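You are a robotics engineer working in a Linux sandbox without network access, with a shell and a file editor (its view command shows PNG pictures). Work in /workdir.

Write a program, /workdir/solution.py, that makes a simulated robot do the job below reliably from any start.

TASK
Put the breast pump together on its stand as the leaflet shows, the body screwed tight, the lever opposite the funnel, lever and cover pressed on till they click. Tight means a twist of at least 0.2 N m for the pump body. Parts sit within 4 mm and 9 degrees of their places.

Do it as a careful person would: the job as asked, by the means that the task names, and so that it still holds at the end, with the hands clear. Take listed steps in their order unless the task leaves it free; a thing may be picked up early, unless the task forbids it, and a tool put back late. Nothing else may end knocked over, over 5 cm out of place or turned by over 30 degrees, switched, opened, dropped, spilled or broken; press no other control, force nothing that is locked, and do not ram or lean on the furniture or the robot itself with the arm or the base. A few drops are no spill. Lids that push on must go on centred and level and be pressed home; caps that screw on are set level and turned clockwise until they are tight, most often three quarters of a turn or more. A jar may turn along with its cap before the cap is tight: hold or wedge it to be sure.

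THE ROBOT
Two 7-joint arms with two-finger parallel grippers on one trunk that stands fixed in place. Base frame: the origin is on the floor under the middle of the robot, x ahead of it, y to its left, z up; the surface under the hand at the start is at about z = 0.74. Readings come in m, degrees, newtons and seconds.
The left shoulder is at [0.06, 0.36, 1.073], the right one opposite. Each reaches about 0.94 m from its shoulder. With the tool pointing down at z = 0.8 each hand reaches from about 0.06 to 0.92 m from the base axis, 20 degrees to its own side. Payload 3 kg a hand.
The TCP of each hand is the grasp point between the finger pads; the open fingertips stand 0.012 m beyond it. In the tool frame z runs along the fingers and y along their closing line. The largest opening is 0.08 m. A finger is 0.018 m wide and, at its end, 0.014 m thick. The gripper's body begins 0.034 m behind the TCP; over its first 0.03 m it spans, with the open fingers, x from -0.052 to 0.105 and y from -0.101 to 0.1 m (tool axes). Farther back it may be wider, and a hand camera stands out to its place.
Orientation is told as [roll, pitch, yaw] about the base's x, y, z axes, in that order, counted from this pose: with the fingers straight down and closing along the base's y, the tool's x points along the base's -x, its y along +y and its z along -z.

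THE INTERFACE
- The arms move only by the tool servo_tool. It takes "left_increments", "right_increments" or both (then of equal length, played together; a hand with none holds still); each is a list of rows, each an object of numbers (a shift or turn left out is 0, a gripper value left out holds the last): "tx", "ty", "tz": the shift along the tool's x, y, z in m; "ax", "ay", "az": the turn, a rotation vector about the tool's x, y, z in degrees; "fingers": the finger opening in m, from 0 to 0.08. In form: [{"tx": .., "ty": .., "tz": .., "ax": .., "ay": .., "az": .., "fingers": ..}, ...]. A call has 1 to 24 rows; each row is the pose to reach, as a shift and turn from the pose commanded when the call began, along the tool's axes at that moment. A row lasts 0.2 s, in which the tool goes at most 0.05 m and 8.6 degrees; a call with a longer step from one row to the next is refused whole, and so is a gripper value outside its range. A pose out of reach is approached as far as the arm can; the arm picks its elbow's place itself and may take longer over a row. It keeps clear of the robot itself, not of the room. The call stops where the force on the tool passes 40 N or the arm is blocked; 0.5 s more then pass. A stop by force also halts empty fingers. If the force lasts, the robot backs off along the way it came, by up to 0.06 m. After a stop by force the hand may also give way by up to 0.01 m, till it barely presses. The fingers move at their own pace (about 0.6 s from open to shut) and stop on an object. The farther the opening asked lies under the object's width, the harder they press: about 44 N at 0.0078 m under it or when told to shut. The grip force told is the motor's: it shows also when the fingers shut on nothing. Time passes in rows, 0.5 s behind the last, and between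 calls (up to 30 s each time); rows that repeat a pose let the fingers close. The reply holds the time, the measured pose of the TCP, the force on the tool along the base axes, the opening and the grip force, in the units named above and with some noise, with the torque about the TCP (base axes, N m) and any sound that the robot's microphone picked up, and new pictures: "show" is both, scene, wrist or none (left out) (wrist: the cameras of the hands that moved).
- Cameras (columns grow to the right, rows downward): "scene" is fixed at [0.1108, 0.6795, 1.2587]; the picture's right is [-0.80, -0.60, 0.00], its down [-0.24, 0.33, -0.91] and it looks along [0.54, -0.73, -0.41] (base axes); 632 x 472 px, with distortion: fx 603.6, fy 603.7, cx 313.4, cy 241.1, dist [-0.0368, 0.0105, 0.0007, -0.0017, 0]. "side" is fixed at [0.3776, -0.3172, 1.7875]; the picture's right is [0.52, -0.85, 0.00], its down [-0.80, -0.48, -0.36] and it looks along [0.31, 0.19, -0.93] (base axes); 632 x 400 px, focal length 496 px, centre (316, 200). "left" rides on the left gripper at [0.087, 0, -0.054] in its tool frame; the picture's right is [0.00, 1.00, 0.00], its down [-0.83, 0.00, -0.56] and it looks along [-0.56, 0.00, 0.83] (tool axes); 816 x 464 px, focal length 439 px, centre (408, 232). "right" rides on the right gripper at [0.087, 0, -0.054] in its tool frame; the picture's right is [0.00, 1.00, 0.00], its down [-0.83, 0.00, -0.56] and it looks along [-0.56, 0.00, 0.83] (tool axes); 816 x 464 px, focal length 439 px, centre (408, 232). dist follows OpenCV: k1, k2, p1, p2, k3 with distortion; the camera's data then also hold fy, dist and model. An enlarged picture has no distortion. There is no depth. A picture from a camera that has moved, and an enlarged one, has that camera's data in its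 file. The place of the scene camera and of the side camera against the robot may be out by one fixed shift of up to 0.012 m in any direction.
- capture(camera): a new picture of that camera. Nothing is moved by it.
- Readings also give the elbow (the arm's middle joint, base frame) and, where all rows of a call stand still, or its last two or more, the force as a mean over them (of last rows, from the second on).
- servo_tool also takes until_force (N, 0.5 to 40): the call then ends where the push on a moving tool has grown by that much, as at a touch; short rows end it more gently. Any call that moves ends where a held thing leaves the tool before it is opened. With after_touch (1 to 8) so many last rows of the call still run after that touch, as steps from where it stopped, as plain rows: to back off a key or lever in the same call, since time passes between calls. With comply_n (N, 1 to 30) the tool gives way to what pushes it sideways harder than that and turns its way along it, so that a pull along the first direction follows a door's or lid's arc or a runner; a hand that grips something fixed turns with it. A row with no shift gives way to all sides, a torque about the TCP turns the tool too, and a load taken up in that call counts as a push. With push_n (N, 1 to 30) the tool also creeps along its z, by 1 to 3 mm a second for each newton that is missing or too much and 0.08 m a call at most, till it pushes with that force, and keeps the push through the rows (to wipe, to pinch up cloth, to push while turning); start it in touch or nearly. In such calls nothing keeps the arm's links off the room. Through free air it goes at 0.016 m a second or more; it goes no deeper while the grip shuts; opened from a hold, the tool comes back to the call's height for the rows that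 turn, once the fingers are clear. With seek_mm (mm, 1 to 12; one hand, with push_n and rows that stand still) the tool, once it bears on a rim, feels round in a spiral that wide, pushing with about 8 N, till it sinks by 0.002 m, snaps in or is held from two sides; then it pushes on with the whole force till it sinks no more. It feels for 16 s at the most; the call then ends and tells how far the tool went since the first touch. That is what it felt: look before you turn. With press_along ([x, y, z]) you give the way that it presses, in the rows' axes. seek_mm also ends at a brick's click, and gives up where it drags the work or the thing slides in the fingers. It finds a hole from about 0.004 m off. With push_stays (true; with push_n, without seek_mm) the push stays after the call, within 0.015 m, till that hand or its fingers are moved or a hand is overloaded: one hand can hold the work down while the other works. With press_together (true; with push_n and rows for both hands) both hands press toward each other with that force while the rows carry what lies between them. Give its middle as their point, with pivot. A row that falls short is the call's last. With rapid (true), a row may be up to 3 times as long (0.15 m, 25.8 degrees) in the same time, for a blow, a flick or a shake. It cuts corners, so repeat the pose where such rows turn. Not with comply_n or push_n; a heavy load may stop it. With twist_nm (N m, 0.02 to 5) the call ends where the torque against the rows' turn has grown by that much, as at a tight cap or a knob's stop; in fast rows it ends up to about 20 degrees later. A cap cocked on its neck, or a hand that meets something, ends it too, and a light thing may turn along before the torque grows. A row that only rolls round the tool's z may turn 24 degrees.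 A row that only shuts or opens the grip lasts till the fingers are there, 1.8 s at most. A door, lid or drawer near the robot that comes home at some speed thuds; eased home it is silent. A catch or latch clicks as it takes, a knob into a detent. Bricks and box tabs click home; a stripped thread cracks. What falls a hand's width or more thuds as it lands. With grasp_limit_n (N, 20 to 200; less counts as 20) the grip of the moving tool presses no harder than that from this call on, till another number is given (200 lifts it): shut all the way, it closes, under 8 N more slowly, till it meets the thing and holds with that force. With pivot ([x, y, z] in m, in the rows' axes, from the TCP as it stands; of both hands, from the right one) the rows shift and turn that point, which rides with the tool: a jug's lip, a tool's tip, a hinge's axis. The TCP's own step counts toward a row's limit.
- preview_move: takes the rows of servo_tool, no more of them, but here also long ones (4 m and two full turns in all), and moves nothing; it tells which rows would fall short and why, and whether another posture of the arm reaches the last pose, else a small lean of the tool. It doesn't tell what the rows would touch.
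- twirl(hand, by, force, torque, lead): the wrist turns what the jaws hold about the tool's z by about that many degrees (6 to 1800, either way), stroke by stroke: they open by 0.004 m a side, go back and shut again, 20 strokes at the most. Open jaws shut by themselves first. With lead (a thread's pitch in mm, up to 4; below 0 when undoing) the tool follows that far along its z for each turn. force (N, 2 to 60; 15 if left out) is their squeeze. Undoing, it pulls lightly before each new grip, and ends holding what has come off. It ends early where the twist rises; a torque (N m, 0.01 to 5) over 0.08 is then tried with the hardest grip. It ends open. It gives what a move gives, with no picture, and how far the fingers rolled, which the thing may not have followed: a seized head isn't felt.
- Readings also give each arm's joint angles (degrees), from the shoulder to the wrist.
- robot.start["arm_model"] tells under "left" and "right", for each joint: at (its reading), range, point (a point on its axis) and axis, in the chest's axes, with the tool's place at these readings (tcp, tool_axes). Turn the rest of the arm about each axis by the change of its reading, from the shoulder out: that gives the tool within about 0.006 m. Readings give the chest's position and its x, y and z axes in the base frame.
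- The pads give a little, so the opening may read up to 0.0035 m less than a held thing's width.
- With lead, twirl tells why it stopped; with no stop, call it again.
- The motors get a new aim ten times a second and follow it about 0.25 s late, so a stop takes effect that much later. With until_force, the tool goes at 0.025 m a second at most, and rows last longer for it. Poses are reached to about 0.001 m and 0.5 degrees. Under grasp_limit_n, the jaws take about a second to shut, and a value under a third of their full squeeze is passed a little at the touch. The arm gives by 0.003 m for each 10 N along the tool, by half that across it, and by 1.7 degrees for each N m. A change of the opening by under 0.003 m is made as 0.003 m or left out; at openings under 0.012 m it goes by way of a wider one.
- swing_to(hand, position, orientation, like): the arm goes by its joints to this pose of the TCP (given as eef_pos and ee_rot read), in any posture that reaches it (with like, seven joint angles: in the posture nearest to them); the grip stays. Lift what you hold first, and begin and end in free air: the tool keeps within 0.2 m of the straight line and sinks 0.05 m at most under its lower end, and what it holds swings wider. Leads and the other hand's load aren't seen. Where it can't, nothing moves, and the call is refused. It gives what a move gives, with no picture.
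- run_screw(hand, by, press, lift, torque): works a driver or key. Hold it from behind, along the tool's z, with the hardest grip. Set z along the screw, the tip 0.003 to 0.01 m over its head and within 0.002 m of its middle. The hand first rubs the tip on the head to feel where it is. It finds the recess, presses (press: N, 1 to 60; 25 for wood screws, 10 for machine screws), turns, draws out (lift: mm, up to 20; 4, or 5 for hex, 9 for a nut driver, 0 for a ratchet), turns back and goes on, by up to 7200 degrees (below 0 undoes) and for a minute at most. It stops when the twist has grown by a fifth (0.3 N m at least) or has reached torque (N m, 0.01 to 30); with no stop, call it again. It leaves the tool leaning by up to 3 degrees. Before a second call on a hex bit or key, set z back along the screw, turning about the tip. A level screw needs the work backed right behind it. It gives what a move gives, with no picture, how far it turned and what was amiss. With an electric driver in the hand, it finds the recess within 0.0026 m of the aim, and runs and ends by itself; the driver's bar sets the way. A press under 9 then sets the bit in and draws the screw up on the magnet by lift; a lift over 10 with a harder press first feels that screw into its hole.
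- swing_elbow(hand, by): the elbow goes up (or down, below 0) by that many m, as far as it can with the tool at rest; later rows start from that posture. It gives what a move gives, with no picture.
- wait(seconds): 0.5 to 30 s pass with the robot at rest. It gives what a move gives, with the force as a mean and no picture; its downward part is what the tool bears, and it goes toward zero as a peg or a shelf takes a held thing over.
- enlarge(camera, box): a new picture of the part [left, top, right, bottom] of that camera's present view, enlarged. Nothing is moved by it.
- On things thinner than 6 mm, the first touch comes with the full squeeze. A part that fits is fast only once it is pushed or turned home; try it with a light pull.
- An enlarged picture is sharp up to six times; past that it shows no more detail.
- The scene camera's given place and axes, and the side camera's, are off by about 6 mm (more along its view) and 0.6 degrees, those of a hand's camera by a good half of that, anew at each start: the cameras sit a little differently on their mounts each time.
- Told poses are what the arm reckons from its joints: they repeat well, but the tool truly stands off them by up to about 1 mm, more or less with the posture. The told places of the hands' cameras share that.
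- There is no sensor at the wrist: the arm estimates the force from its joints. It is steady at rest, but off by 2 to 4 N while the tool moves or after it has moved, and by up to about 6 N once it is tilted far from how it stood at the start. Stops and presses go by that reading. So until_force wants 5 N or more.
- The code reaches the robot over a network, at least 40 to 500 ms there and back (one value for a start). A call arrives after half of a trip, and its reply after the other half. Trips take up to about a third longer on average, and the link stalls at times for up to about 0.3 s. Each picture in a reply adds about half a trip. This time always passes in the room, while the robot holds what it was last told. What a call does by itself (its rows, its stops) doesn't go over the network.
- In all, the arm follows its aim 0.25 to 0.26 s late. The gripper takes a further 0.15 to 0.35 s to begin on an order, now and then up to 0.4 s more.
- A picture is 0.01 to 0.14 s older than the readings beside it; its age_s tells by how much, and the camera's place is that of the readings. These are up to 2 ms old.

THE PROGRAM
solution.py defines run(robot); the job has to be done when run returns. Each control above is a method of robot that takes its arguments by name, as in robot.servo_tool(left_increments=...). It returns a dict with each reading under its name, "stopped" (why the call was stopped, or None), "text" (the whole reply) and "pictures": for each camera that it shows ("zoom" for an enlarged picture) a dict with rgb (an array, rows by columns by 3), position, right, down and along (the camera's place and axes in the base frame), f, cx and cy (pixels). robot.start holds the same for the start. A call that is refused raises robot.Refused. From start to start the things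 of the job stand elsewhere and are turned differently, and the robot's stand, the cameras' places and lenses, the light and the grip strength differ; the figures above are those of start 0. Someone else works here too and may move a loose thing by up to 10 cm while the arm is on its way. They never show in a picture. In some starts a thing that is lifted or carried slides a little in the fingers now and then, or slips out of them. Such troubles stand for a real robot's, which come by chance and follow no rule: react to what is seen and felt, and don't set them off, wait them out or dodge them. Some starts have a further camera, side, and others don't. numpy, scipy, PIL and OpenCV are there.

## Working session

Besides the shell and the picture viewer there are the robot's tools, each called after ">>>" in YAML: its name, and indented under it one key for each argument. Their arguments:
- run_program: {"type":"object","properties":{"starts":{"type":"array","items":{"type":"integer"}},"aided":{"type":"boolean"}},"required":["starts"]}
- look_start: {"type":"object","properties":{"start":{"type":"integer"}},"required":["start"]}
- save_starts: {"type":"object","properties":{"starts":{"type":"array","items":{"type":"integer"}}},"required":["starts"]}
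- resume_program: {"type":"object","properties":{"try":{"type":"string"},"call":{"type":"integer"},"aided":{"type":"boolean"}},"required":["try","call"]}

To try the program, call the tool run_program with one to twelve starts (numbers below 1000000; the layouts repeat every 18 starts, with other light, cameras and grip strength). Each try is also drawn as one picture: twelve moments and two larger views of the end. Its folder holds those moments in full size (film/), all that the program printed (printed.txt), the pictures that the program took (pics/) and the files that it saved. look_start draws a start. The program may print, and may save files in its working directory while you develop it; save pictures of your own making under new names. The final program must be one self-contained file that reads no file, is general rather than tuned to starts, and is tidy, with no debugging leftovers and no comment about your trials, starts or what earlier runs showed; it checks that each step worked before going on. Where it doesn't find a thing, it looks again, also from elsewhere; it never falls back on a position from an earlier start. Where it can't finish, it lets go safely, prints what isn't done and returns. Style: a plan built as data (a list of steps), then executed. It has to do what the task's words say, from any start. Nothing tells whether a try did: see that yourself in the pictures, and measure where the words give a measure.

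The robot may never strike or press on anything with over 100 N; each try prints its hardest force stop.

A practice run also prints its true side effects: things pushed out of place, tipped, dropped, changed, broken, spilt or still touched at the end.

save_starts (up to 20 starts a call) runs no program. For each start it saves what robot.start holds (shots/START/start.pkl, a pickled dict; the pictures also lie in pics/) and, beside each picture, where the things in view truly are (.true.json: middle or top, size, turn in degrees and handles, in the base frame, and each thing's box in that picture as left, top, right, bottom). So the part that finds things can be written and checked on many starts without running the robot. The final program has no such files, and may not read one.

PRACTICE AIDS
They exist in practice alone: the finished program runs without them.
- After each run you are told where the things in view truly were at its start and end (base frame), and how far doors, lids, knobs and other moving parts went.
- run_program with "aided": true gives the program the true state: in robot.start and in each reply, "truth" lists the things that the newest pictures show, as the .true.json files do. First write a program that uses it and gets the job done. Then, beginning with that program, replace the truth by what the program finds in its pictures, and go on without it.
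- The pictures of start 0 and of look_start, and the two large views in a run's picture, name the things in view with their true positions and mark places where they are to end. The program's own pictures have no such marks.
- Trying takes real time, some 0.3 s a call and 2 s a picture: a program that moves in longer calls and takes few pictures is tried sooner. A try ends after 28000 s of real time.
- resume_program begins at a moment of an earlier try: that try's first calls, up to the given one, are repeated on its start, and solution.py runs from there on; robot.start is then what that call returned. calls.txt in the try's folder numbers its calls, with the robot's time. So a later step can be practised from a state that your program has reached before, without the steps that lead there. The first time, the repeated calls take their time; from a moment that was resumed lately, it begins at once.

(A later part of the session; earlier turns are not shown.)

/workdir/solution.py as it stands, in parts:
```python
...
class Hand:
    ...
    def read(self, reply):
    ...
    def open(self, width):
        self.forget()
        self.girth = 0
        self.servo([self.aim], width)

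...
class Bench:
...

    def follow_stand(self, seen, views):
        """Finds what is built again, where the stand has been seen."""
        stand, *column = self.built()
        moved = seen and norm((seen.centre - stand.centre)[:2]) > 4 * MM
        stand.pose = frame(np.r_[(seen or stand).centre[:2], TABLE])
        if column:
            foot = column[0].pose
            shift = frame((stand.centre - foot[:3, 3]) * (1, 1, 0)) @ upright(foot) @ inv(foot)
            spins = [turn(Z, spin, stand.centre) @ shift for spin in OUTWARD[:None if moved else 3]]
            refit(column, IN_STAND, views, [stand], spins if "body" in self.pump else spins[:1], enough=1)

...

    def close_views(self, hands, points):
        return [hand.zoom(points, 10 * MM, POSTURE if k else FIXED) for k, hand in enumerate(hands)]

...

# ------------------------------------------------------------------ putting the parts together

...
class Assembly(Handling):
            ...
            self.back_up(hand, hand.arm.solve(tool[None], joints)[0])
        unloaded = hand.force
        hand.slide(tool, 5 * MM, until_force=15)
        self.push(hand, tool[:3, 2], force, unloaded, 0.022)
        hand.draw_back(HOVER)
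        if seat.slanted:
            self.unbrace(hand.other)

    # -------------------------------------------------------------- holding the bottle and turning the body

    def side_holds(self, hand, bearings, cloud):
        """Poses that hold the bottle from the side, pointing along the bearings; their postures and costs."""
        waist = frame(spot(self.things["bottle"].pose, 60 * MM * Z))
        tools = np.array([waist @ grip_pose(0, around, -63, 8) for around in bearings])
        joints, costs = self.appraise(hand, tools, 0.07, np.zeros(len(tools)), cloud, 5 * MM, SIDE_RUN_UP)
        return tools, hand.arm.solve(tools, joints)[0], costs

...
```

```bash
cd /workdir && cat src/c_fit.py src/d_find.py
```

```text
# ------------------------------------------------------------------ fitting outlines to pictures

def slack(shift, rise, lean, spin):
    """How far a pose is expected to be off: sideways and upward in mm, leaning and spinning in degrees."""
    return np.array([shift * MM, shift * MM, rise * MM, lean * DEG, lean * DEG, spin * DEG])


FIXED = slack(1e-3, 1e-3, 1e-3, 1e-3)
STANDING = slack(8, 0.4, 0.2, 15)
LYING = slack(8, 1.5, 4, 15)
LOOSE = slack(5, 5, 8, 8)
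IN_STAND = slack(3, 0.7, 1, 8)
ON_SEAT = slack(2, 3, 3, 8)
POSTURE = slack(0.5, 0.5, 0.06, 0.06)
MOUNT = slack(4, 4, 0.5, 0.5)


@dataclass(eq=False)
class Camera:
    """Holds the correction from a camera's told pose to its true one."""
    mount: np.ndarray = field(default_factory=lambda: np.eye(4))


class View:
    def __init__(self, picture, camera, blockers=(), play=POSTURE):
        self.picture, self.camera, self.blockers, self.play = picture, camera, list(blockers), play
        self.f, self.middle = picture["f"], np.array([picture["cx"], picture["cy"]]) - 0.5
        axes = Rotation.from_matrix(np.c_[picture["right"], picture["down"], picture["along"]]).as_matrix()
        self.told = frame(picture["position"], axes)
        self.size = np.array(picture["rgb"].shape[1::-1])
        self.nudge = np.eye(4)

    @property
    def pose(self):
        return self.told @ self.camera.mount @ self.nudge

    @cached_property
    def tones(self):
        return np.log(cv2.GaussianBlur(np.asarray(self.picture["rgb"], np.float32), (0, 0), 0.7) + 120)

    @cached_property
    def grain(self):
        return np.median(norm(self.tones[2::4, ::4] - self.tones[:-2:4, ::4]))

    def project(self, points):
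        local = carry(inv(self.pose), np.atleast_2d(points))
        depth = np.maximum(local[:, 2], 1e-3)
        return self.middle + self.f * local[:, :2] / depth[:, None], depth

    def covers(self, pixels, border=3):
        return ((pixels > border) & (pixels < self.size - 1 - border)).all(-1)


class Trace:
    """A thing's outline in one view, and the picture's edges found across it."""

    def __init__(self, thing, view, others, reach, spacing=1):
        self.thing, self.view = thing, view
        eye, form = view.pose[:3, 3], thing.pose @ thing.squash
        local, tangents = thing.shape.outline(spot(inv(form), eye), spacing)
        points = carry(form, local)
        pixels, depth = view.project(points)
        along = view.project(carry(form, local + tangents * 0.1 * MM))[0] - pixels
        seen = np.flatnonzero(view.covers(pixels) & (norm(along) * depth > 0.02 * MM * view.f))
        for other in view.blockers + [t for t in others if t is not thing]:
            if len(seen):
                seen = seen[~other.hides(points[seen] + unit(eye - points[seen]) * MM, eye)]
        self.local, self.pixels = carry(thing.squash, local[seen]), pixels[seen]
        self.across = unit(along[seen])[:, ::-1] * [1, -1]
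        self.scale = depth[seen] / view.f
        if len(seen):
            self.offsets, self.strength = self.edges(int(np.clip(reach / np.median(self.scale), 5, 70)))

    def edges(self, span, keep=6):
        steps = np.arange(-span - 2, span + 3)
        line = self.pixels[:, None] + steps[:, None] * self.across[:, None]
        sideways = (self.across[:, ::-1] * [1, -1] * np.clip(0.35 * MM / self.scale, 0.5, 2)[:, None])[:, None]
        tones = np.mean([cv2.remap(self.view.tones, (line + k * sideways).astype(np.float32), None, cv2.INTER_CUBIC,
                                   borderMode=cv2.BORDER_REPLICATE) for k in range(-2, 3)], axis=0)
        slope = norm(tones[:, 2:] - tones[:, :-2])
        low, mid, high = slope[:, :-2], slope[:, 1:-1], slope[:, 2:]
        floor = 3 * self.view.grain + 0.012 + 0.35 * ndimage.maximum_filter1d(mid, 9, axis=1)
        strength = np.where((mid > low) & (mid >= high), mid ** 3 / (mid ** 3 + floor ** 3), 0)
        offsets = steps[2:-2] + np.clip(0.5 * (high - low) / np.maximum(2 * mid - low - high, 1e-9), -0.5, 0.5)
        best = np.argsort(-strength, axis=1)[:, :keep]
        return np.take_along_axis(offsets, best, 1), np.take_along_axis(strength, best, 1)

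    def misses(self, blur):
        """The outline's points now, how far the edges lie from them, and how well each edge matches."""
        points = carry(self.thing.pose, self.local)
        pixels = self.view.project(points)[0]
        moved = ((pixels - self.pixels) * self.across).sum(1)
        miss = (self.offsets - moved[:, None]) * self.scale[:, None]
        blur = np.hypot(blur, 0.5 * self.scale)
        return points, pixels, miss, self.strength * np.exp(-0.5 * (miss / blur[:, None]) ** 2), blur

    def pull(self, blur):
        points, pixels, miss, match, blur = self.misses(blur)
        total = match.sum(1)
        slant = ((pixels - self.view.middle) * self.across).sum(1) / self.view.f
        direction = np.c_[self.across, -slant] @ self.view.pose[:3, :3].T
        return points, direction, (match * miss).sum(1) / (total + 1e-9), 0.15 * total / (total + 0.15) / blur ** 2

    def support(self):
        return self.misses(0.4 * MM)[3].max(1)


def fit(groups, views, others=(), reach=6 * MM, spacing=1, cameras=(), anchors=(), rounds=3):
    """Moves groups of things, given as (things, slack), till their outlines lie on the views' edges.

    Listed cameras have their mounts corrected too; anchors are (thing, view) pairs known to be in place.
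    Returns the traces of the things.
    """
    owner = {thing: k for k, (things, _) in enumerate(groups) for thing in things}
    blocks = list(range(len(groups))) + list(views) + list(cameras)
    columns = {block: np.arange(6 * k, 6 * k + 6) for k, block in enumerate(blocks)}
    prior = np.concatenate([s for _, s in groups] + [v.play for v in views] + [MOUNT] * len(cameras)) ** -2.0
    gone = np.zeros(len(prior))
    scene = list(owner) + [thing for thing in others if thing not in owner]
    for view in views:
        view.nudge = np.eye(4)
    for lap in range(rounds):
        span = max(reach / 2 ** lap, 1.5 * MM)
        traces = [Trace(thing, view, scene, span, spacing) for thing in owner for view in views
                  if view.covers(view.project(thing.shape.points[::40] @ thing.pose[:3, :3].T + thing.pose[:3, 3])[0]).any()]
        traces = [t for t in traces + [Trace(thing, view, (), span) for thing, view in anchors] if len(t.local) > 5]
        for blur in np.geomspace(span / 2.5, max(span / 10, 0.2 * MM), 7):
            pivots = [things[0].centre for things, _ in groups]
            matrix, vector = np.diag(prior), -prior * gone
            for k, (things, _) in enumerate(groups):
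                if all(thing.shape.round for thing in things):
                    spin = np.r_[0, 0, 0, things[0].pose[:3, 2]]
                    matrix[np.ix_(columns[k], columns[k])] += 1e7 * np.outer(spin, spin)
            for trace in traces:
                points, direction, miss, weight = trace.pull(blur)
                eye = trace.view.pose
                by_eye = -np.c_[direction @ eye[:3, :3], np.cross(points - eye[:3, 3], direction) @ eye[:3, :3]]
                terms = {trace.view.camera: by_eye, trace.view: by_eye}
                if trace.thing in owner:
                    terms[owner[trace.thing]] = np.c_[direction, np.cross(points - pivots[owner[trace.thing]], direction)]
                used = np.concatenate([columns[block] for block in terms if block in columns])
                slopes = np.hstack([term for block, term in terms.items() if block in columns])
                matrix[np.ix_(used, used)] += slopes.T @ (slopes * weight[:, None])
                vector[used] += slopes.T @ (weight * miss)
            step = 1.4 * np.linalg.solve(matrix, vector)
            gone += step
            for thing, k in owner.items():
                thing.pose = twist(step[columns[k]], pivots[k]) @ thing.pose
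            for view in views:
                view.nudge = view.nudge @ twist(step[columns[view]])
            for camera in cameras:
                camera.mount = camera.mount @ twist(step[columns[camera]])
    return traces


def support(traces, things):
    """The share of the things' visible outlines that lies on edges."""
    matches = np.concatenate([np.zeros(3)] + [trace.support() for trace in traces if trace.thing in things])
    return matches.mean()


def nudges(size):
    return [np.eye(4)] + [frame(sign * size * axis) for axis in (X, Y) for sign in (-1, 1)]


def refit(things, play, views, others, changes, enough=0.6, riders=()):
    """Fits a group from several changes of its pose, till one is supported well enough; keeps the best.

    Riders move with the group but have no say in the fit.
    """
    moving = [*things, *riders]
    starts, best = [thing.pose for thing in moving], (-1, None)
    for change, reach in [(changes[0], 2.5 * MM)] + [(change, 6 * MM) for change in changes]:
        for thing, start in zip(moving, starts):
            thing.pose = change @ start
        found = support(fit([(things, play)], views, others, reach), things)
        if found > best[0] + 0.025:
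            best = found, things[0].pose @ inv(starts[0])
        if best[0] > enough:
            break
    for thing, start in zip(moving, starts):
        thing.pose = best[1] @ start
    return best[0]


# ------------------------------------------------------------------ finding things on the table

# Red against blue, and green against both, as logarithms counted from the table's own hue.
HUES = {"table": (0, 0), "white": (0.3, 0), "purple": (0.17, -0.5), "yellow": (1.5, 0.9), "green": (0.07, 0.5),
        "pink": (0.75, -0.7), "wood": (0.92, 0.11)}
LABEL = {colour: k + 1 for k, colour in enumerate(HUES)}
CELL, CORNER, CELLS = 3 * MM, np.array([0.15, -0.84]), (350, 560)
LEVELS = np.arange(2, 120, 5) * MM
LEDGES = (0, 0, 8, 22)  # a fallen part lies mostly on the table, else on a foot plate or the block


def silhouette(view, things, border=5):
    mask = np.zeros(view.size[::-1], np.uint8)
    for thing, chunk in ((thing, chunk) for thing in things for chunk in thing.shape.chunks):
        pixels, depth = view.project(carry(thing.pose, chunk))
        if (depth > 0.01).sum() > 2:
            cv2.fillConvexPoly(mask, cv2.convexHull(pixels[depth > 0.01].clip(-2e4, 2e4).astype(np.int32)), 1)
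    return cv2.dilate(mask, np.ones((2 * border + 1,) * 2)) > 0


def map_to_view(view, height=0):
    back = inv(view.pose)
    lens = np.array([[view.f, 0, view.middle[0]], [0, view.f, view.middle[1]], [0, 0, 1]])
    return lens @ np.c_[back[:3, :2] * CELL, spot(back, np.r_[CORNER, TABLE + height])]


def from_above(view, image, height=0):
    return cv2.warpPerspective(image, map_to_view(view, height), CELLS, flags=cv2.INTER_NEAREST | cv2.WARP_INVERSE_MAP)


def colour_labels(view):
    tones = np.log(cv2.GaussianBlur(np.asarray(view.picture["rgb"], np.float32), (0, 0), 1) + 4)
    hues = tones @ np.array([[1, -1], [0, 2], [-1, -1]], np.float32)
    hidden = silhouette(view, view.blockers)
    plain = hues[~hidden & (np.abs(hues[..., 1] - np.median(hues[::5, ::5, 1])) < 0.15)][::7]
    hues -= np.median(plain[plain[:, 0] < np.percentile(plain[:, 0], 12) + 0.17], axis=0)
    nearest = np.argmin([(hues[..., 0] - a) ** 2 + (hues[..., 1] - b) ** 2 for a, b in HUES.values()], axis=0)
    return np.where(hidden, 0, nearest + 1).astype(np.uint8)


def share_of(colours, thing, view, labels):
    """How much of a thing's place in a view has one of the colours; nothing, if too little of it shows."""
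    inside = labels[ndimage.binary_erosion(silhouette(view, [thing], 0), iterations=2) & (labels > 0)]
    return np.isin(inside, [LABEL[colour] for colour in colours]).mean() if len(inside) > 150 else 0


def vanished(thing, view, labels):
    return share_of(["table"], thing, view, labels) > 0.6


class Overview:
    """Maps of where each colour stands over the table, voted from several views."""

    def __init__(self, views):
        self.views, self.labels = views, [colour_labels(view) for view in views]
        bare = np.any([from_above(v, labels) == LABEL["table"] for v, labels in zip(views, self.labels)], axis=0)
        patches = ndimage.label(ndimage.binary_opening(bare, iterations=3))[0]
        cells = np.argwhere(patches == np.argmax(np.bincount(patches.ravel(), minlength=2)[1:]) + 1)
        self.top = np.zeros(bare.shape, np.uint8)
        if len(cells):
            cv2.fillConvexPoly(self.top, cv2.convexHull(cells[:, ::-1].astype(np.int32)), 1)
        for view, labels in zip(views, self.labels):
            beyond = cv2.warpPerspective(self.top, map_to_view(view), labels.shape[::-1]) == 0
            labels[beyond & np.isin(labels, (LABEL["white"], LABEL["wood"]))] = 0

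    def leave_out(self, things):
        for view, labels in zip(self.views, self.labels):
            labels[silhouette(view, things)] = 0

    def agreement(self, thing):
        """How well a thing's silhouettes coincide with the patches of its colour."""
        both = either = 0
        for view, labels in zip(self.views, self.labels):
            inside = silhouette(view, [thing], 0)
            near = cv2.dilate(inside.view(np.uint8), np.ones((25, 25))) > 0
            inside, coloured, bare = inside[near], labels[near] == LABEL[thing.shape.colour], labels[near] == LABEL["table"]
            both += (inside & coloured).sum()
            either += (inside & bare | coloured).sum() + 0.15 * (inside & ~bare & ~coloured).sum()
        return both / (either + 50)

    def maps(self, colour):
        layers = []
        for height in LEVELS:
            votes = np.array([from_above(view, labels, height) for view, labels in zip(self.views, self.labels)])
            yes, no = ((votes == LABEL[c]).sum(0, dtype=np.float32) for c in (colour, "table"))
            layers.append(np.minimum((yes - 2 * no) / (yes + 2 * no + 1), self.top))
        return np.array(layers)


def resting_poses(name, maps, views):
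    """For each way a thing can rest, the poses whose footprints best match the maps."""
    shape = SHAPES[name]
    most = 1 if name == "leaflet" else max(2, sum(other.colour == shape.colour for other in SHAPES.values()))
    half = int(shape.radius / CELL) + 6
    for rest in shape.rests[:1] if name in FIXTURES else shape.rests + PERCHES.get(name, []):
        levels = 1 if name in FIXTURES else np.searchsorted(LEVELS, carry(rest, shape.points)[:, 2].max())
        plan = np.pad(maps[:levels].max(0), half)
        best, chosen = np.full(maps[0].shape, -1, np.float32), np.zeros(maps[0].shape)
        for spin in np.arange(0, 1 if shape.round and abs(rest[2, 2]) > 0.999 else 360, min(15, 1 / shape.radius)):
            print_ = np.zeros((2 * half + 1,) * 2, np.uint8)
            cells = (carry(turn(Z, spin) @ rest, shape.points)[:, :2] / CELL).round().astype(int) + half
            print_[cells[:, 1], cells[:, 0]] = 1
            gap = np.ones((int(3 * shape.step / CELL) // 2 * 2 + 1,) * 2)
            inside = ndimage.binary_fill_holes(cv2.morphologyEx(print_, cv2.MORPH_CLOSE, gap))
            halo = ndimage.binary_dilation(inside, iterations=5) & ~ndimage.binary_dilation(inside)
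            template = (inside / inside.sum() - 0.7 * halo / halo.sum()).astype(np.float32)
            score = cv2.matchTemplate(plan, template, cv2.TM_CCORR)
            chosen[score > best] = spin
            best = np.maximum(best, score)
        peaks = np.argwhere((best == ndimage.maximum_filter(best, 13)) & (best > 0.25))
        for row, column in sorted(peaks, key=lambda peak: -best[tuple(peak)])[:most]:
            yield frame(np.r_[CORNER + CELL * np.array([column, row]), TABLE]) @ turn(Z, chosen[row, column]) @ rest


def hugging(shape, lump, eyes, count=240):
    """Poses in any attitude that keep a shape inside a lump of cells, and on the rays that saw those cells."""
    dice, inside = np.random.default_rng(len(lump)), cKDTree(lump)
    points, seen = thinned(shape.points, shape.radius / 4), dice.choice(lump, 120)
    rays = unit(seen - dice.choice(eyes, len(seen)))
    floors = TABLE + dice.choice(LEDGES, count) * MM
    poses = np.array([frame(lump.mean(0), rotation) @ frame(-points.mean(0))
                      for rotation in Rotation.from_quat(dice.normal(size=(count, 4))).as_matrix()])
    for lap in range(60):
        poses[:, 2, 3] = floors - (poses[:, 2, :3] @ shape.points.T).min(1)
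        moved, rows = carry(poses, points), np.arange(len(poses))[:, None]
        along = moved @ rays.T - (seen * rays).sum(1)
        nearest = ((moved ** 2).sum(2, keepdims=True) - 2 * moved @ seen.T - along ** 2).argmin(1)
        on_rays = seen + along[rows, nearest, np.arange(len(seen)), None] * rays
        starts = np.hstack([moved, moved[rows, nearest]])
        pulls, middles = np.hstack([lump[inside.query(moved)[1]], on_rays]) - starts, starts.mean(1)
        arms = starts - middles[:, None]
        steps = np.c_[2 * pulls.mean(1) * (1, 1, 0), 3 * np.cross(arms, pulls).sum(1) / (arms ** 2).sum((1, 2))[:, None]]
        order = np.argsort((pulls ** 2).sum((1, 2)))[:max(count - 7 * lap, 40)]
        poses, floors = np.array([twist(steps[k], middles[k]) @ poses[k] for k in order]), floors[order]
    attitudes = poses[:, :3, 2 * shape.round:] * (1, 1, 1, 25)[2 * shape.round:]
    alike = np.abs(attitudes - attitudes[:, None]).max((2, 3)) < 0.17
    return poses[~np.tril(alike, -1).any(1)][:8]


def tumbled_poses(name, maps, views):
    """Poses for a part that may have fallen anyhow, at the weightiest lumps of its colour."""
    yield from resting_poses(name, maps, views)
    lumps = ndimage.label(maps > 0.45)[0]
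    weights = np.bincount(lumps[LEVELS < 0.04].ravel(), np.maximum(maps[LEVELS < 0.04].ravel() - 0.45, 0) ** 2)
    for number in np.argsort(-weights)[:min(3, (weights > 0.5).sum())]:
        level, row, column = np.nonzero((lumps == number) & (maps > maps[lumps == number].max() - 0.2))
        lump = np.c_[CORNER + CELL * np.c_[column, row], TABLE + LEVELS[level]]
        eyes = [view.pose[:3, 3] for view in views if view.covers(view.project(lump.mean(0))[0]).any()]
        if eyes and name not in FIXTURES:
            yield from hugging(SHAPES[name], lump, eyes)


def resting_slack(thing):
    return STANDING if abs(thing.pose[2, 2]) > 0.999 else LYING


def find(names, guesses, least, overview, known):
    """Looks for the named things. Each goes where its outline fits best and nothing fits better."""
    maps, offers, found = {}, [], {}
    overview.leave_out(known)
    for name in names:
        shape = SHAPES[name]
        if shape.colour not in maps:
            maps[shape.colour] = overview.maps(shape.colour)
        for pose in guesses(name, maps[shape.colour], overview.views):
            thing = Thing(shape, pose)
            traces = fit([([thing], resting_slack(thing))], overview.views, known, 10 * MM, spacing=2)
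            thing.dbg = (support(traces, [thing]), overview.agreement(thing))  # dev
            offers.append((support(traces, [thing]) + overview.agreement(thing), name, thing))
    for merit, name, thing in sorted(offers, key=lambda offer: -offer[0]):
        taken = any((other.distance(thing.points) < 2 * MM).mean() > 0.1 for other in found.values())
        if merit > least and name not in found and not taken:
            found[name] = thing
    log("find", [(name, thing.dbg, found.get(name) is thing) for merit, name, thing in offers if merit > 1.2 or found.get(name) is thing])
    return found
```

```bash
cd /workdir && cat src/e_arm.py; cat dev/build.py; cat dev/sum.sh; cat dev/ed.py; ls dev runs
```

```text
# ------------------------------------------------------------------ reach and clearance

FINGERS_DOWN = np.diag([-1.0, 1.0, -1.0])
EASY = np.array([0, 0, 0, 110, 0, 55, -45.0])
FUSS = np.array([1 / 150, 0, 1 / 45, 1 / 150, 1 / 90, 1 / 90, 1 / 220])


def tool_pose(position, angles=(0, 0, 0)):
    return frame(position, Rotation.from_euler("xyz", angles, degrees=True).as_matrix() @ FINGERS_DOWN)


def tool_angles(pose):
    return Rotation.from_matrix(pose[:3, :3] @ FINGERS_DOWN).as_euler("xyz", degrees=True)


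def backed(tools, distance):
    return tools @ frame(-distance * Z)


class Arm:
    """The arm's kinematics, for stacks of postures in degrees."""
    RADII = np.array([125, 90] + [70] * 2 + [65] * 4 + [58] * 3 + [52] * 2) * MM

    def __init__(self, model, chest):
        self.at = np.array(model["at"], float)
        self.low, self.high = np.array(model["range"], float).T + [[6], [-6]]
        self.low[3] = max(self.low[3], 40)
        self.points, self.axes = carry(chest, np.array(model["point"])), unit(np.array(model["axis"]) @ chest[:3, :3].T)
        self.tool = chest @ frame(model["tcp"], Rotation.from_matrix(np.transpose(model["tool_axes"])).as_matrix())
        self.roll = np.sign(self.axes[6] @ self.tool[:3, 2])

    def chain(self, joints):
        pose = np.tile(np.eye(4), (len(joints), 1, 1))
        points, axes = [], []
        for point, axis, change in zip(self.points, self.axes, (joints - self.at).T * DEG):
            points.append(spot(pose, point))
            axes.append(pose[:, :3, :3] @ axis)
            spin = np.zeros((4, 4))
            spin[:3] = np.c_[np.cross(np.eye(3), axis), np.cross(point, axis)]
            pose = pose @ (np.eye(4) + np.multiply.outer(np.sin(change), spin)
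                           + np.multiply.outer(1 - np.cos(change), spin @ spin))
        return np.stack(points, 1), np.stack(axes, 1), pose @ self.tool

    def tools(self, joints):
        return self.chain(joints)[2]

    def roll_room(self, joints, way):
        """How many degrees the wrist can still roll: way is 1 for clockwise, as seen along the tool, or -1."""
        return self.high[6] - joints[..., 6] if way * self.roll > 0 else joints[..., 6] - self.low[6]

    def spheres(self, joints):
        points, axes, tools = self.chain(joints)
        shoulder, bend, elbow, wrist = (points[:, k] for k in (0, 2, 3, 5))
        forearm = axes[:, 4] * ((elbow - wrist) * axes[:, 4]).sum(1, keepdims=True)
        return np.stack([shoulder, (shoulder + bend) / 2, bend, elbow]
                        + [wrist + share * forearm for share in (0.8, 0.6, 0.4, 0.2)]
                        + [wrist + side * axes[:, 5] for side in (-0.05, 0, 0.05)]
                        + [spot(tools, -back * Z) for back in (0.16, 0.215)], 1)

    def gaps(self, joints, cloud):
        """For each posture, the least distance from the arm's links to a cloud of points."""
        return (cKDTree(cloud).query(self.spheres(joints))[0] - self.RADII).min(1)

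    def solve(self, tools, near=None):
        """Postures that reach the poses, and their awkwardness: infinite for a pose out of reach."""
        joints = np.array(np.broadcast_to(EASY if near is None else near, (len(tools), 7)), float)
        if not len(tools):
            return joints, np.zeros(0)
        if near is None:
            joints[:, 0] = bearing(spot(tools, -0.2 * Z) - self.points[0]) * np.sign(self.axes[0, 2])
        for lap in range(45 if near is None else 12):
            points, axes, now = self.chain(joints)
            swing = Rotation.from_matrix(tools[:, :3, :3] @ np.swapaxes(now[:, :3, :3], 1, 2)).as_rotvec()
            miss = np.c_[(tools - now)[:, :3, 3] / 0.3, swing]
            slopes = np.concatenate([np.cross(axes, now[:, None, :3, 3] - points) / 0.3, axes], axis=2)
            wish = (EASY - joints) * FUSS ** 2 * 1200 * DEG * (near is None and lap < 38)
            wish[:, 6] = 0
            rest = miss - np.einsum("nji,nj->ni", slopes, wish)
            pull = np.linalg.solve(np.swapaxes(slopes, 1, 2) @ slopes + 0.003 * np.eye(6), rest[..., None])
            step = (wish + (slopes @ pull)[..., 0]) / DEG
            step *= np.minimum(1, 20 / (np.abs(step).max(1, keepdims=True) + 1e-9))
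            if near is None and lap < 3:
                step = np.outer((swing * axes[:, 6]).sum(1) / DEG, np.eye(7)[6])
            joints[:, :6] = np.clip(joints + step, self.low, self.high)[:, :6]
            joints[:, 6] += step[:, 6]
            if near is None:
                joints[:, 6] = EASY[6] + wrap(joints[:, 6] - EASY[6])
        spare = np.minimum(joints - self.low, self.high - joints)
        cost = (((joints - EASY) * FUSS) ** 2).sum(1) + 2 * np.exp(-np.abs(spare) / 10).sum(1)
        return joints, np.where((norm(miss) < 0.004) & (spare[:, 6] >= 0), cost, np.inf)

    def toward(self, tool, near, shift):
        """A pose shifted as far along a way as the arm reaches, and the posture there."""
        tools = np.array([frame(share * shift) @ tool for share in np.linspace(1, 0, 11)])
        joints, costs = self.solve(tools, near)
        k = np.argmax(np.r_[np.isfinite(costs[:-1]), True])
        return tools[k], joints[k]

    def behind(self, tool, near, distance):
        return self.toward(tool, near, -distance * tool[:3, 2])


def finger_room(tools, widths, cloud):
    """The least distances from the fingers, and from the rest of the gripper, to a cloud of points."""
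    room = np.full((2, len(tools)), 0.05)
    widths = np.broadcast_to(widths, len(tools))
    for k, back in enumerate(inv(tools)):
        local = carry(back, cloud)
        local = local[(local[:, 2] < 0.03) & (np.abs(local[:, 1]) < 0.15)]
        if len(local):
            room[1, k] = PALM.field(local).min()
            local[:, 1] = np.abs(local[:, 1]) - widths[k] / 2
            room[0, k] = FINGER.field(local).min()
    return room


def table_room(tools, widths):
    """The heights over the table of the fingers, and of the rest of the gripper."""
    up, height = tools[:, 2, :3].copy(), tools[:, 2, 3] - TABLE
    palm = (up @ np.vstack(PALM.chunks).T).min(1)
    up[:, 1] = -np.abs(up[:, 1])
    return height + [(up @ np.vstack(FINGER.chunks).T).min(1) + up[:, 1] * widths / 2, palm]


def thinned(points, spacing):
    return points[np.unique((points / spacing).round() @ (1, 1e4, 1e8), return_index=True)[1]]


# ------------------------------------------------------------------ ways to hold the parts

AROUND = np.arange(0, 360, 15)
SPINS = np.array([turn(Z, around) for around in np.arange(0, 360, 7.5)])
ANY_PITCH = tuple(range(-165, 181, 15))
ACROSS = tuple(pitch for pitch in ANY_PITCH if 60 <= abs(pitch) <= 120)


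def grip_pose(height, around, pitch, depth):
    return backed(frame(height * MM * Z) @ turn(Z, around) @ turn(Y, 180 + pitch), depth * MM)


@dataclass
class Band:
    """A girdle by which a part can be held, in mm. Up to `seat` degrees of pitch it serves to fit the part.

    The fingers close across the girdle or, if `rim` gives its radius, on its two faces.
    """
    height: float
    width: float
    seat: float = -1
    cost: float = 0
    depths: tuple = (3.5, 7)
    place: np.ndarray = field(default_factory=lambda: np.eye(4))
    play: float = 1.5
    pitches: tuple = ANY_PITCH
    rim: float = 0

    def poses(self, pitch, depth):
        if self.rim:
            edge = frame((self.rim * MM, 0, self.height * MM)) @ turn(X, 90 * np.sign(pitch))
            return SPINS @ edge @ grip_pose(0, 0, abs(pitch), depth)
        return self.place @ SPINS @ grip_pose(self.height, 0, pitch, depth)


def on_handle(x, z, lean, cost=1.5):
    place = frame(np.array([x, 0, z]) * MM) @ turn(Y, lean)
    return Band(0, 8.2, cost=cost, depths=(5, 8), place=place, play=2.5, pitches=ACROSS)


def on_rim(radius, low, high, cost=1.5):
    return Band((low + high) / 2, high - low, cost=cost, depths=(0, 6), pitches=ACROSS, rim=radius)


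BANDS = {
    "stand": [Band(35, 64, seat=45)],
    "bottle": [Band(88.5, 37, seat=30), Band(59, 53, seat=60, cost=0.5), Band(40, 53), Band(15, 53, cost=0.3)],
    "valve": [Band(20, 16, seat=30, depths=(7, 8.5)), Band(13, 36, cost=0.5), Band(5, 30.4, cost=0.3)],
    "body": [Band(66, 50, seat=0), Band(64, 50, cost=0.2), Band(8.5, 46.8), Band(35, 26, cost=0.2),
             Band(-10, 26.8, cost=0.6, place=PORT), on_rim(21, 0, 18), on_rim(21, 57, 80)],
    "diaphragm": [Band(20.5, 43, seat=15, depths=(8.5,)), Band(20, 43), Band(7, 36.4, cost=0.3)],
    "stem": [Band(34, 12, seat=45), Band(20, 12, cost=0.2), Band(1.5, 26.6, cost=1)],
    "lever": [Band(11, 51, seat=0), on_handle(-59.5, -25, 9), on_handle(-61, -40, 0), on_handle(-60.5, -52, 0),
              on_handle(-62, -63, 11, 2), on_handle(-62, -63, 23, 3), on_handle(-53, -1, 26, 2),
              on_handle(-61, -40, -12, 2.5), on_rim(23, 0, 22.8, 0)],
    "funnel": [Band(56.5, 55.8, seat=0, depths=(8.5,)), Band(52, 59.8, cost=1.2), Band(20, 25), Band(9, 19.6, cost=0.3)],
    "cushion": [Band(41, 48.8, seat=15, depths=(8.5,)), Band(41, 48.8, cost=0.5), Band(7, 13.6, cost=0.3)],
    "cover": [Band(17, 18, seat=15, depths=(5.5, 7.5)), Band(20, 18, cost=0.3), Band(7, 62, cost=0.5, depths=(7, 9.5))],
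}


@dataclass
class Grasps:
    """Tool poses in a part's axes. They come in runs that differ only by the turn round the band."""
    poses: np.ndarray
    widths: np.ndarray
    costs: np.ndarray
    seating: np.ndarray


def opened(width):
    return np.minimum(width + 14 * MM, 0.08)


def eased(width):
    return np.minimum(width + 8 * MM, 0.08)


@cache
def grasps_of(name):
    shape, runs = SHAPES[name], []
    for band_ in BANDS[name]:
        for pitch, depth in itertools.product(band_.pitches, band_.depths):
            poses = band_.poses(pitch, depth)
            tried, width = poses[:1] if shape.round else poses, band_.width * MM
            fits = finger_room(tried, width + 2 * band_.play * MM, shape.points)[0] > 0
            for back in (0, 0.012, 0.03):
                room = finger_room(backed(tried[fits], back), opened(width), shape.points)
                fits[fits] = (room[0] > 0) & (room[1] > 4 * MM)
            cost = np.where(fits, band_.cost + 0.1 * (depth - band_.depths[0]), np.inf)
            seating = (pitch / 20) ** 2 if abs(pitch) <= band_.seat else np.inf
            if fits.any():
                runs.append((poses, *(np.full(len(poses), value) for value in (width, cost, seating))))
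    return Grasps(*(np.concatenate(column) for column in zip(*runs)))


"""build.py [-r try call] [-e experiment.py] | final"""
import sys,glob,pickle,base64,zlib,re
src=''.join(open(f).read() for f in sorted(glob.glob('/workdir/src/[a-z]_*.py'))); a=sys.argv[1:]
if a==['final']:
    src=''.join(l for l in src.splitlines(True) if not re.match(r'\s*log\(',l) and not l.rstrip().endswith('# dev'))
else:
    src+=open('/workdir/dev/tail.py').read()
    if '-r' in a:
        t,n=a[a.index('-r')+1],int(a[a.index('-r')+2]); st,S=pickle.load(open(f'/workdir/runs/{t}/states.pkl','rb'))
        src+='RESUME = pickle.loads(zlib.decompress(base64.b64decode(%r)))\n'%base64.b64encode(zlib.compress(pickle.dumps(dict(start=st,state=S[n],n=n))))
    if '-e' in a: src+=open(a[a.index('-e')+1]).read()
compile(src,'s','exec'); open('/workdir/solution.py','w').write(src); print(len(src.splitlines()),'lines')
#!/bin/bash
for d in $(ls -d /workdir/runs/$1_start* | sort -t t -k3 -n); do echo "== $(basename $d) $(grep -c STEP $d/log.txt) $(tail -1 $d/log.txt)"; grep -B${2:-0} "SETBACK\|Error" $d/log.txt | cut -c1-200 | head -${3:-8}; done
def ed(f,*pairs):
    import glob
    f=glob.glob('/workdir/src/'+f+'_*.py')[0] if len(f)==1 else f
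    s=open(f).read()
    for a,b in zip(pairs[::2],pairs[1::2]):
        if isinstance(a,tuple):
            i=s.index(a[0]); j=s.index(a[1],i) if a[1] else len(s); s=s[:i]+b+s[j:]
        else:
            assert s.count(a)==1,(s.count(a),a); s=s.replace(a,b)
    open(f,'w').write(s)
dev:
base0.py
build.py
collect.py
drop.py
dry.py
e1.py
e2.py
e_.py
ed.py
lg.sh
mont.py
rect.py
rg.sh
see.py
sum.sh
t1.py
t10.py
t11.py
t12.py
t13.py
t14.py
t15.py
t16.py
t17.py
t18.py
t19.py
t2.py
t20.py
t21.py
t22.py
t23.py
t24.py
t25.py
t26.py
t27.py
t28.py
t29.py
t3.py
t30.py
t4.py
t5.py
t6.py
t7.py
t8.py
t9.py
tail.py
util.py
v1.py
v2.py
v3.py
v4.py
x1.py
x2.py
x3.py

runs:
002_start0
003_start0
003_start10
003_start6
004_start10
005_start6
006_start6
007_start6
008_start0
008_start1
008_start11
008_start13
008_start17
008_start3
008_start5
008_start6
008_start9
009_start0
009_start13
009_start16
009_start2
009_start6
009_start9
010_start0
010_start2
010_start6
011_start0
012_start0
013_start0
014_start0
014_start2
014_start6
015_start6
016_start6
017_start6
018_start6
019_start6
020_start6
021_start6
022_start6
023_start6
024_start6
025_start0
025_start1
025_start11
025_start2
025_start3
025_start4
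025_start5
025_start9
026_start1
027_start11
028_start22
028_start24
028_start25
028_start26
028_start27
028_start28
028_start30
028_start31
028_start32
028_start33
028_start34
028_start35
029_start25
029_start26
029_start34
029_start36
029_start37
029_start38
029_start39
029_start40
029_start41
029_start42
029_start43
029_start44
030_start40
030_start45
030_start46
030_start47
030_start48
030_start49
030_start50
030_start51
030_start52
030_start53
030_start58
030_start66
```

```bash
cd /workdir && python3 - <<'E'
import re
s=open('runs/029_start25/solution.py').read()
i=s.index('# ------------------------------------------------------------------ putting the parts together')
j=s.index('# -------------------------------------------------------------- holding the bottle and turning the body')
print(s[i:j])
i=s.index('    def follow_stand'); j=s.index('    def close_views')
print(s[i:j])
E
```

```text
# ------------------------------------------------------------------ putting the parts together

def above(height):
    return frame(height * MM * Z)


def upright(pose):
    return turn_onto(pose[:3, 2], Z, pose[:3, 3]) @ pose


@dataclass
class Seat:
    """Where a part belongs on another, in mm.

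    The part travels `depth` once the two overlap, and is let go `short` of its place. Fingertips that are
    `span` apart can press on its face at the height `top`.
    """
    onto: str
    place: np.ndarray
    depth: float
    top: float
    span: float = 0
    short: float = 0
    thread: float = 0
    clicks: bool = False
    keyed: bool = False
    slanted: bool = False


SEATS = {
    "bottle": Seat("stand", above(12), 34, 94, span=20),
    "valve": Seat("bottle", above(82), 12, 24),
    "body": Seat("bottle", above(81), 25, 80, span=26, short=6, thread=7),
    "diaphragm": Seat("body", above(64), 16, 24, span=26),
    "stem": Seat("diaphragm", above(4.3), 20, 45.7),
    "lever": Seat("body", above(70), 43, 22.8, span=20, clicks=True, keyed=True),
    "funnel": Seat("body", PORT @ above(-18), 18, 59, span=40, slanted=True),
    "cushion": Seat("funnel", above(14), 45, 44, span=36, short=7, slanted=True),
    "cover": Seat("funnel", above(53), 6, 24, clicks=True, slanted=True),
}
SAG = frame(np.array([1.3, 0, 19.1]) * MM) @ turn(Y, 5.5) @ above(-18)  # the funnel's play in the port
OUTWARD = sorted(range(-170, 181, 10), key=abs)
PITCH = 3
SIDE_RUN_UP = 0.135
IN_STAND = slack(3, 0.7, 1, 8)
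ON_SEAT = slack(2, 3, 3, 8)
LIGHT_PUSH, FIRM_PUSH, TIGHT = 6, 32, 0.6


class Assembly(Handling):
    def __init__(self, robot):
        self.fitter = None
        super().__init__(robot)

    def set_out(self, name):
        """Sets the stand where both hands can work on it."""
        if name not in self.things:
            raise Setback(f"the {name} isn't found")
        part = self.things[name]
        goal = self.free_spot(part)
        log("spot", goal[:3, 3], part.centre)
        if norm((goal - part.pose)[:3, 3]) > 5 * MM or part.pose[2, 2] < 0.99:
            hand, tool, joints = self.fetch(name, goal @ SPINS, self.hands)
            self.lay_down(hand, tool, joints)
            self.inspect(hand, part)
        if part.pose[2, 2] < 0.99:
            raise Setback(f"the {name} isn't upright")
        part.pose = frame(np.r_[part.centre[:2], TABLE])
        self.pump.append(name)

    # -------------------------------------------------------------- measuring at the pump

    def column(self):
        """What stands in the stand, from the top down and put back at its known height; or else the stand."""
        column = self.built(1)[::-1]
        for thing in column:
            thing.pose = frame((TABLE + SEATS["bottle"].place[2, 3] - column[-1].pose[2, 3]) * Z) @ thing.pose
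        return column or self.built()

    def goal(self, name, out=0):
        return self.things[SEATS[name].onto].pose @ SEATS[name].place @ above(out)

    def home(self, name):
        """Where a part comes to rest once it is let go."""
        return self.goal(name) @ (SAG if name == "funnel" else above(SEATS[name].thread * (name not in self.pump)))

    def offset(self, name, place):
        """How far a part is above a place and beside it, in mm, and by how many degrees it is askew."""
        pose = inv(place) @ self.things[name].pose
        askew = norm(difference(np.eye(4), pose)[1]) if SEATS[name].keyed else angle(pose[:3, 2], Z)
        return np.array([pose[2, 3] / MM, norm(pose[:2, 3]) / MM, askew])

    def within(self, name, out, beside, askew):
        return (np.abs(self.offset(name, self.home(name))) < (out, beside, askew)).all()

    def assume_home(self, name):
        part, home = self.things[name], self.home(name)
        part.pose = frame(home[:3, 3], (turn_onto(part.pose[:3, 2], home[:3, 2]) @ part.pose)[:3, :3])

    def locate_pump(self, column, views):
        spins = [turn(Z, spin, column[-1].centre) for spin in (OUTWARD if "body" in self.pump else [0])]
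        found = refit(column, IN_STAND, views, self.things.values(), spins[:5] + nudges(4 * MM)[1:], enough=0.66)
        if found < 0.42:
            found = refit(column, IN_STAND, views, self.things.values(), nudges(10 * MM) + spins[5:], enough=0.55)
        if found < 0.33:
            log("lost", found, shot(views, column, self))
            raise Setback("the pump isn't where it was")
        _S["found"] = found  # dev

    def glance(self, hand):
        """Finds the pump again from above, after the body has been turned."""
        if self.offset("body", self.goal("body"))[0] < 0:
            self.assume_home("body")
        column = self.column()
        views = self.close_views([hand], np.vstack([thing.points for thing in column]))
        was = column[0].pose  # dev
        self.locate_pump(column, views)
        log("glance", _S.get("found"), (column[0].pose - was)[:3, 3] * 1000, difference(was, column[0].pose)[1], self.offset("body", self.goal("body")), shot(views, column, self))

    def measure(self, hands, focus):
        """Fits the first hand's load and the pump to close views from the hands."""
        part, column = hands[0].load, self.column()
        points = np.vstack([thing.points for thing in column])
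        views = self.close_views(hands, np.vstack([points[norm(points - focus) < 0.07], part.points]))
        was, hold = column[0].pose, hands[0].hold  # dev
        self.check_load(hands[0], views)
        self.locate_pump(column, views)
        traces = fit([([part], LOOSE), (column, IN_STAND)], views, self.things.values(), 2 * MM, rounds=2)
        log("measure", support(traces, [part]), support(traces, column), "pump", (column[0].pose - was)[:3, 3] * 1000, difference(was, column[0].pose)[1], angle(column[-1].pose[:3, 2], Z), "hold", (inv(hands[0].tool) @ part.pose - hold)[:3, 3] * 1000, shot(views, [part] + column, self))
        hands[0].take_on(part)

    def review(self, name, hands):
        """Measures how a part sits on the pump."""
        part, column = self.things[name], [thing for thing in self.column() if thing is not self.things[name]]
        self.assume_home(name)
        views = self.close_views(hands, np.vstack([part.points, self.things[SEATS[name].onto].points]))
        self.locate_pump(column, views)
        self.assume_home(name)
        astray = nudges(2.5 * MM) + [above(out) for out in (4, -4, 9)]
        astray += [turn(Z, spin) for spin in ([] if part.shape.round else OUTWARD[1:])]
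        astray += [above(tilt / 2) @ turn(axis, tilt, part.shape.centre) for tilt in (14, 28) for axis in (X, Y, -X, -Y)]
        found = refit([part], ON_SEAT, views, self.things.values(), part.pose @ np.array(astray) @ inv(part.pose), 0.56)
        traces = fit([([part], ON_SEAT), (column, IN_STAND)], views, self.things.values(), 2 * MM, rounds=2)
        pale = part.shape.colour != "white" and share_of(["table", "white"], part, views[0], colour_labels(views[0])) > 0.85
        log("review", name, found, support(traces, column), self.offset(name, self.home(name)), share_of(["table", "white"], part, views[0], colour_labels(views[0])), shot(views, [part] + column, self))
        tru(self, name, SEATS[name].onto)  # dev
        if found < 0.3 or pale:
            raise self.lost(part, "isn't on the pump")

    # -------------------------------------------------------------- fitting a part

    def insert(self, name):
        """Puts a part in its place. One that isn't seen on the table may have fallen into it."""
        self.things.setdefault(name, Thing(SHAPES[name], self.home(name)))
        seat, hands = SEATS[name], [self.fitter] if SEATS[name].slanted else self.hands
        if self.holder() or not self.within(name, 14, 5, 15):
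            hand = self.put_in(name, hands)
        else:
            hand, tool, joints = self.pressing(name, hands)
            self.travel(hand, backed(tool, HOVER), joints, 0.08)
        for presses in range(3):
            self.review(name, self.onlookers(hand, self.things[name].points, hand.joints[None]))
            if seat.clicks:
                home = self.within(name, 4, 4, 9) if self.clicks else presses == 2 and self.within(name, 1.2, 2.5, 7)
            elif presses == 2:
                home = self.within(name, 3.3, 4, 7.5)
            else:
                home = self.within(name, 3 if seat.thread else 2.3, 2.8, 5.5)
            if home:
                self.pump.append(name)
                self.clicks = 0
                return
            if presses == 2 or not self.within(name, 14, 5, 15):
                raise Setback(f"the {name} doesn't sit right")
            self.press(name, hand, FIRM_PUSH if seat.clicks else LIGHT_PUSH + 2)

    def onlookers(self, hand, points, postures):
        hand.busy = True
        return [hand] + [hand.other] * self.watch(hand.other, points, postures)

    def put_in(self, name, hands):
        """Fetches a part, lines it up with its seat, puts it in and lets go. Returns the hand that did it."""
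        part, seat = self.things[name], SEATS[name]
        try:
            hand, tool, joints = self.fetch(name, self.goal(name, seat.short) @ SPINS[:1 if seat.keyed else None], hands)
        except Unreachable:
            if self.within(name, 25, 15, 45):
                del self.things[name]
            elif self.fitter and norm(part.centre - self.things["stand"].centre) < 0.16:
                self.make_room(part)
            raise
        axis = self.goal(name)[:3, 2]
        line = np.array([frame((out - seat.short) * MM * axis) @ tool for out in (seat.depth + 18, 0, seat.depth + 50)])
        postures = hand.arm.solve(line, joints)[0]
        self.travel(hand, line[2], postures[2])
        if seat.slanted:
            self.back_up(hand)
        hands = [hand] if seat.slanted else self.onlookers(hand, carry(self.goal(name, seat.depth / 2), part.shape.points), postures)
        hand.move(line[0])
        self.line_up(name, hands)

        def remaining():
            return self.offset(name, self.goal(name, seat.short))[0] * MM

        axis, unloaded, self.clicks = self.goal(name)[:3, 2], hand.force, 0
        hand.slide(frame(-remaining() * axis) @ hand.aim, 4 * MM, until_force=15)
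        if not self.clicks:
            force, beyond = (FIRM_PUSH, 8 * MM) if seat.clicks else (LIGHT_PUSH, 3 * MM)
            self.push(hand, -axis, force, unloaded, remaining() + beyond)
        log("pushed", self.clicks, self.offset(name, self.goal(name, seat.short)))
        if not self.clicks:
            hand.slide(hand.tool, 3 * MM)
            self.measure(hands, part.centre)
            log("seen", self.offset(name, self.goal(name, seat.short)))
            if remaining() > 6 * MM:
                hand.slide(frame((seat.depth + 10) * MM * axis) @ hand.aim, 5 * MM)
                raise Setback(f"the {name} caught on its way in")
        hand.let_go()
        if seat.slanted:
            self.unbrace(hand.other)
        return hand

    def line_up(self, name, hands):
        """Brings the held part before its seat, till the pictures show it in line."""
        part, hand, out = self.things[name], hands[0], SEATS[name].depth + 7
        for lap in range(5):
            self.measure(hands, self.goal(name, out)[:3, 3])
            goal = self.goal(name, out)
            if not SEATS[name].keyed:
                goal = frame(goal[:3, 3], (turn_onto(part.pose[:3, 2], goal[:3, 2]) @ part.pose)[:3, :3])
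            log("line up", difference(part.pose, goal)[0] * 1000, difference(part.pose, goal)[1])
            settled = lap and close_to(part.pose, goal, 1.5, 2)
            if not close_to(part.pose, goal, 30, 15):
                break
            hand.move(goal @ inv(part.pose) @ hand.aim, 6 * MM)
            if settled:
                return
        raise Setback(f"the {name} can't be lined up")

    def pressing(self, name, hands):
        """The hand, pose and posture before it that best put the fingertips just over a part."""
        seat, part = SEATS[name], self.things[name]
        proud = carry(inv(self.home(name)), part.points)[:, 2].max() / MM
        tools = self.home(name) @ SPINS @ grip_pose(max(proud, seat.top) + 4, 0, 0, 12)
        choices = []
        for hand in hands:
            joints, costs = self.appraise(hand, tools, seat.span * MM, np.zeros(len(tools)), self.cloud(part), 0)
            choices += zip(costs + np.abs(joints - hand.joints).max(1) / 100, itertools.repeat(hand), tools, joints)
        cost, *best = cheapest(choices)
        if not np.isfinite(cost):
            raise Setback(f"the {name} can't be reached")
        return best

    def press(self, name, hand, force):
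        """Presses a part home with the fingertips."""
        seat, (hand, tool, joints) = SEATS[name], self.pressing(name, [hand])
        self.travel(hand, backed(tool, 0.04), joints, seat.span * MM)
        if seat.slanted:
            self.back_up(hand)
        unloaded = hand.force
        hand.slide(tool, 5 * MM, until_force=15)
        self.push(hand, tool[:3, 2], force, unloaded, 0.022)
        hand.draw_back(HOVER)
        if seat.slanted:
            self.unbrace(hand.other)

    
    def follow_stand(self, seen, views):
        """Carries what is built along with the stand, if that has been seen elsewhere."""
        if seen and norm((seen.centre - self.things["stand"].centre)[:2]) > 4 * MM:
            shift = frame((seen.centre - self.things["stand"].centre) * (1, 1, 0))
            spins = range(0, 360, 15) if "body" in self.pump else [0]
            refit(self.built(), STANDING, views, (), [turn(Z, spin, seen.centre) @ shift for spin in spins], enough=1)

    def count_losses(self, overview):
        """Strikes off what is no longer on the pump."""
        for k, thing in enumerate(self.built()):
            if sum(vanished(thing, view, labels) for view, labels in zip(overview.views, overview.labels)) > 1:
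                del self.pump[k:]
```

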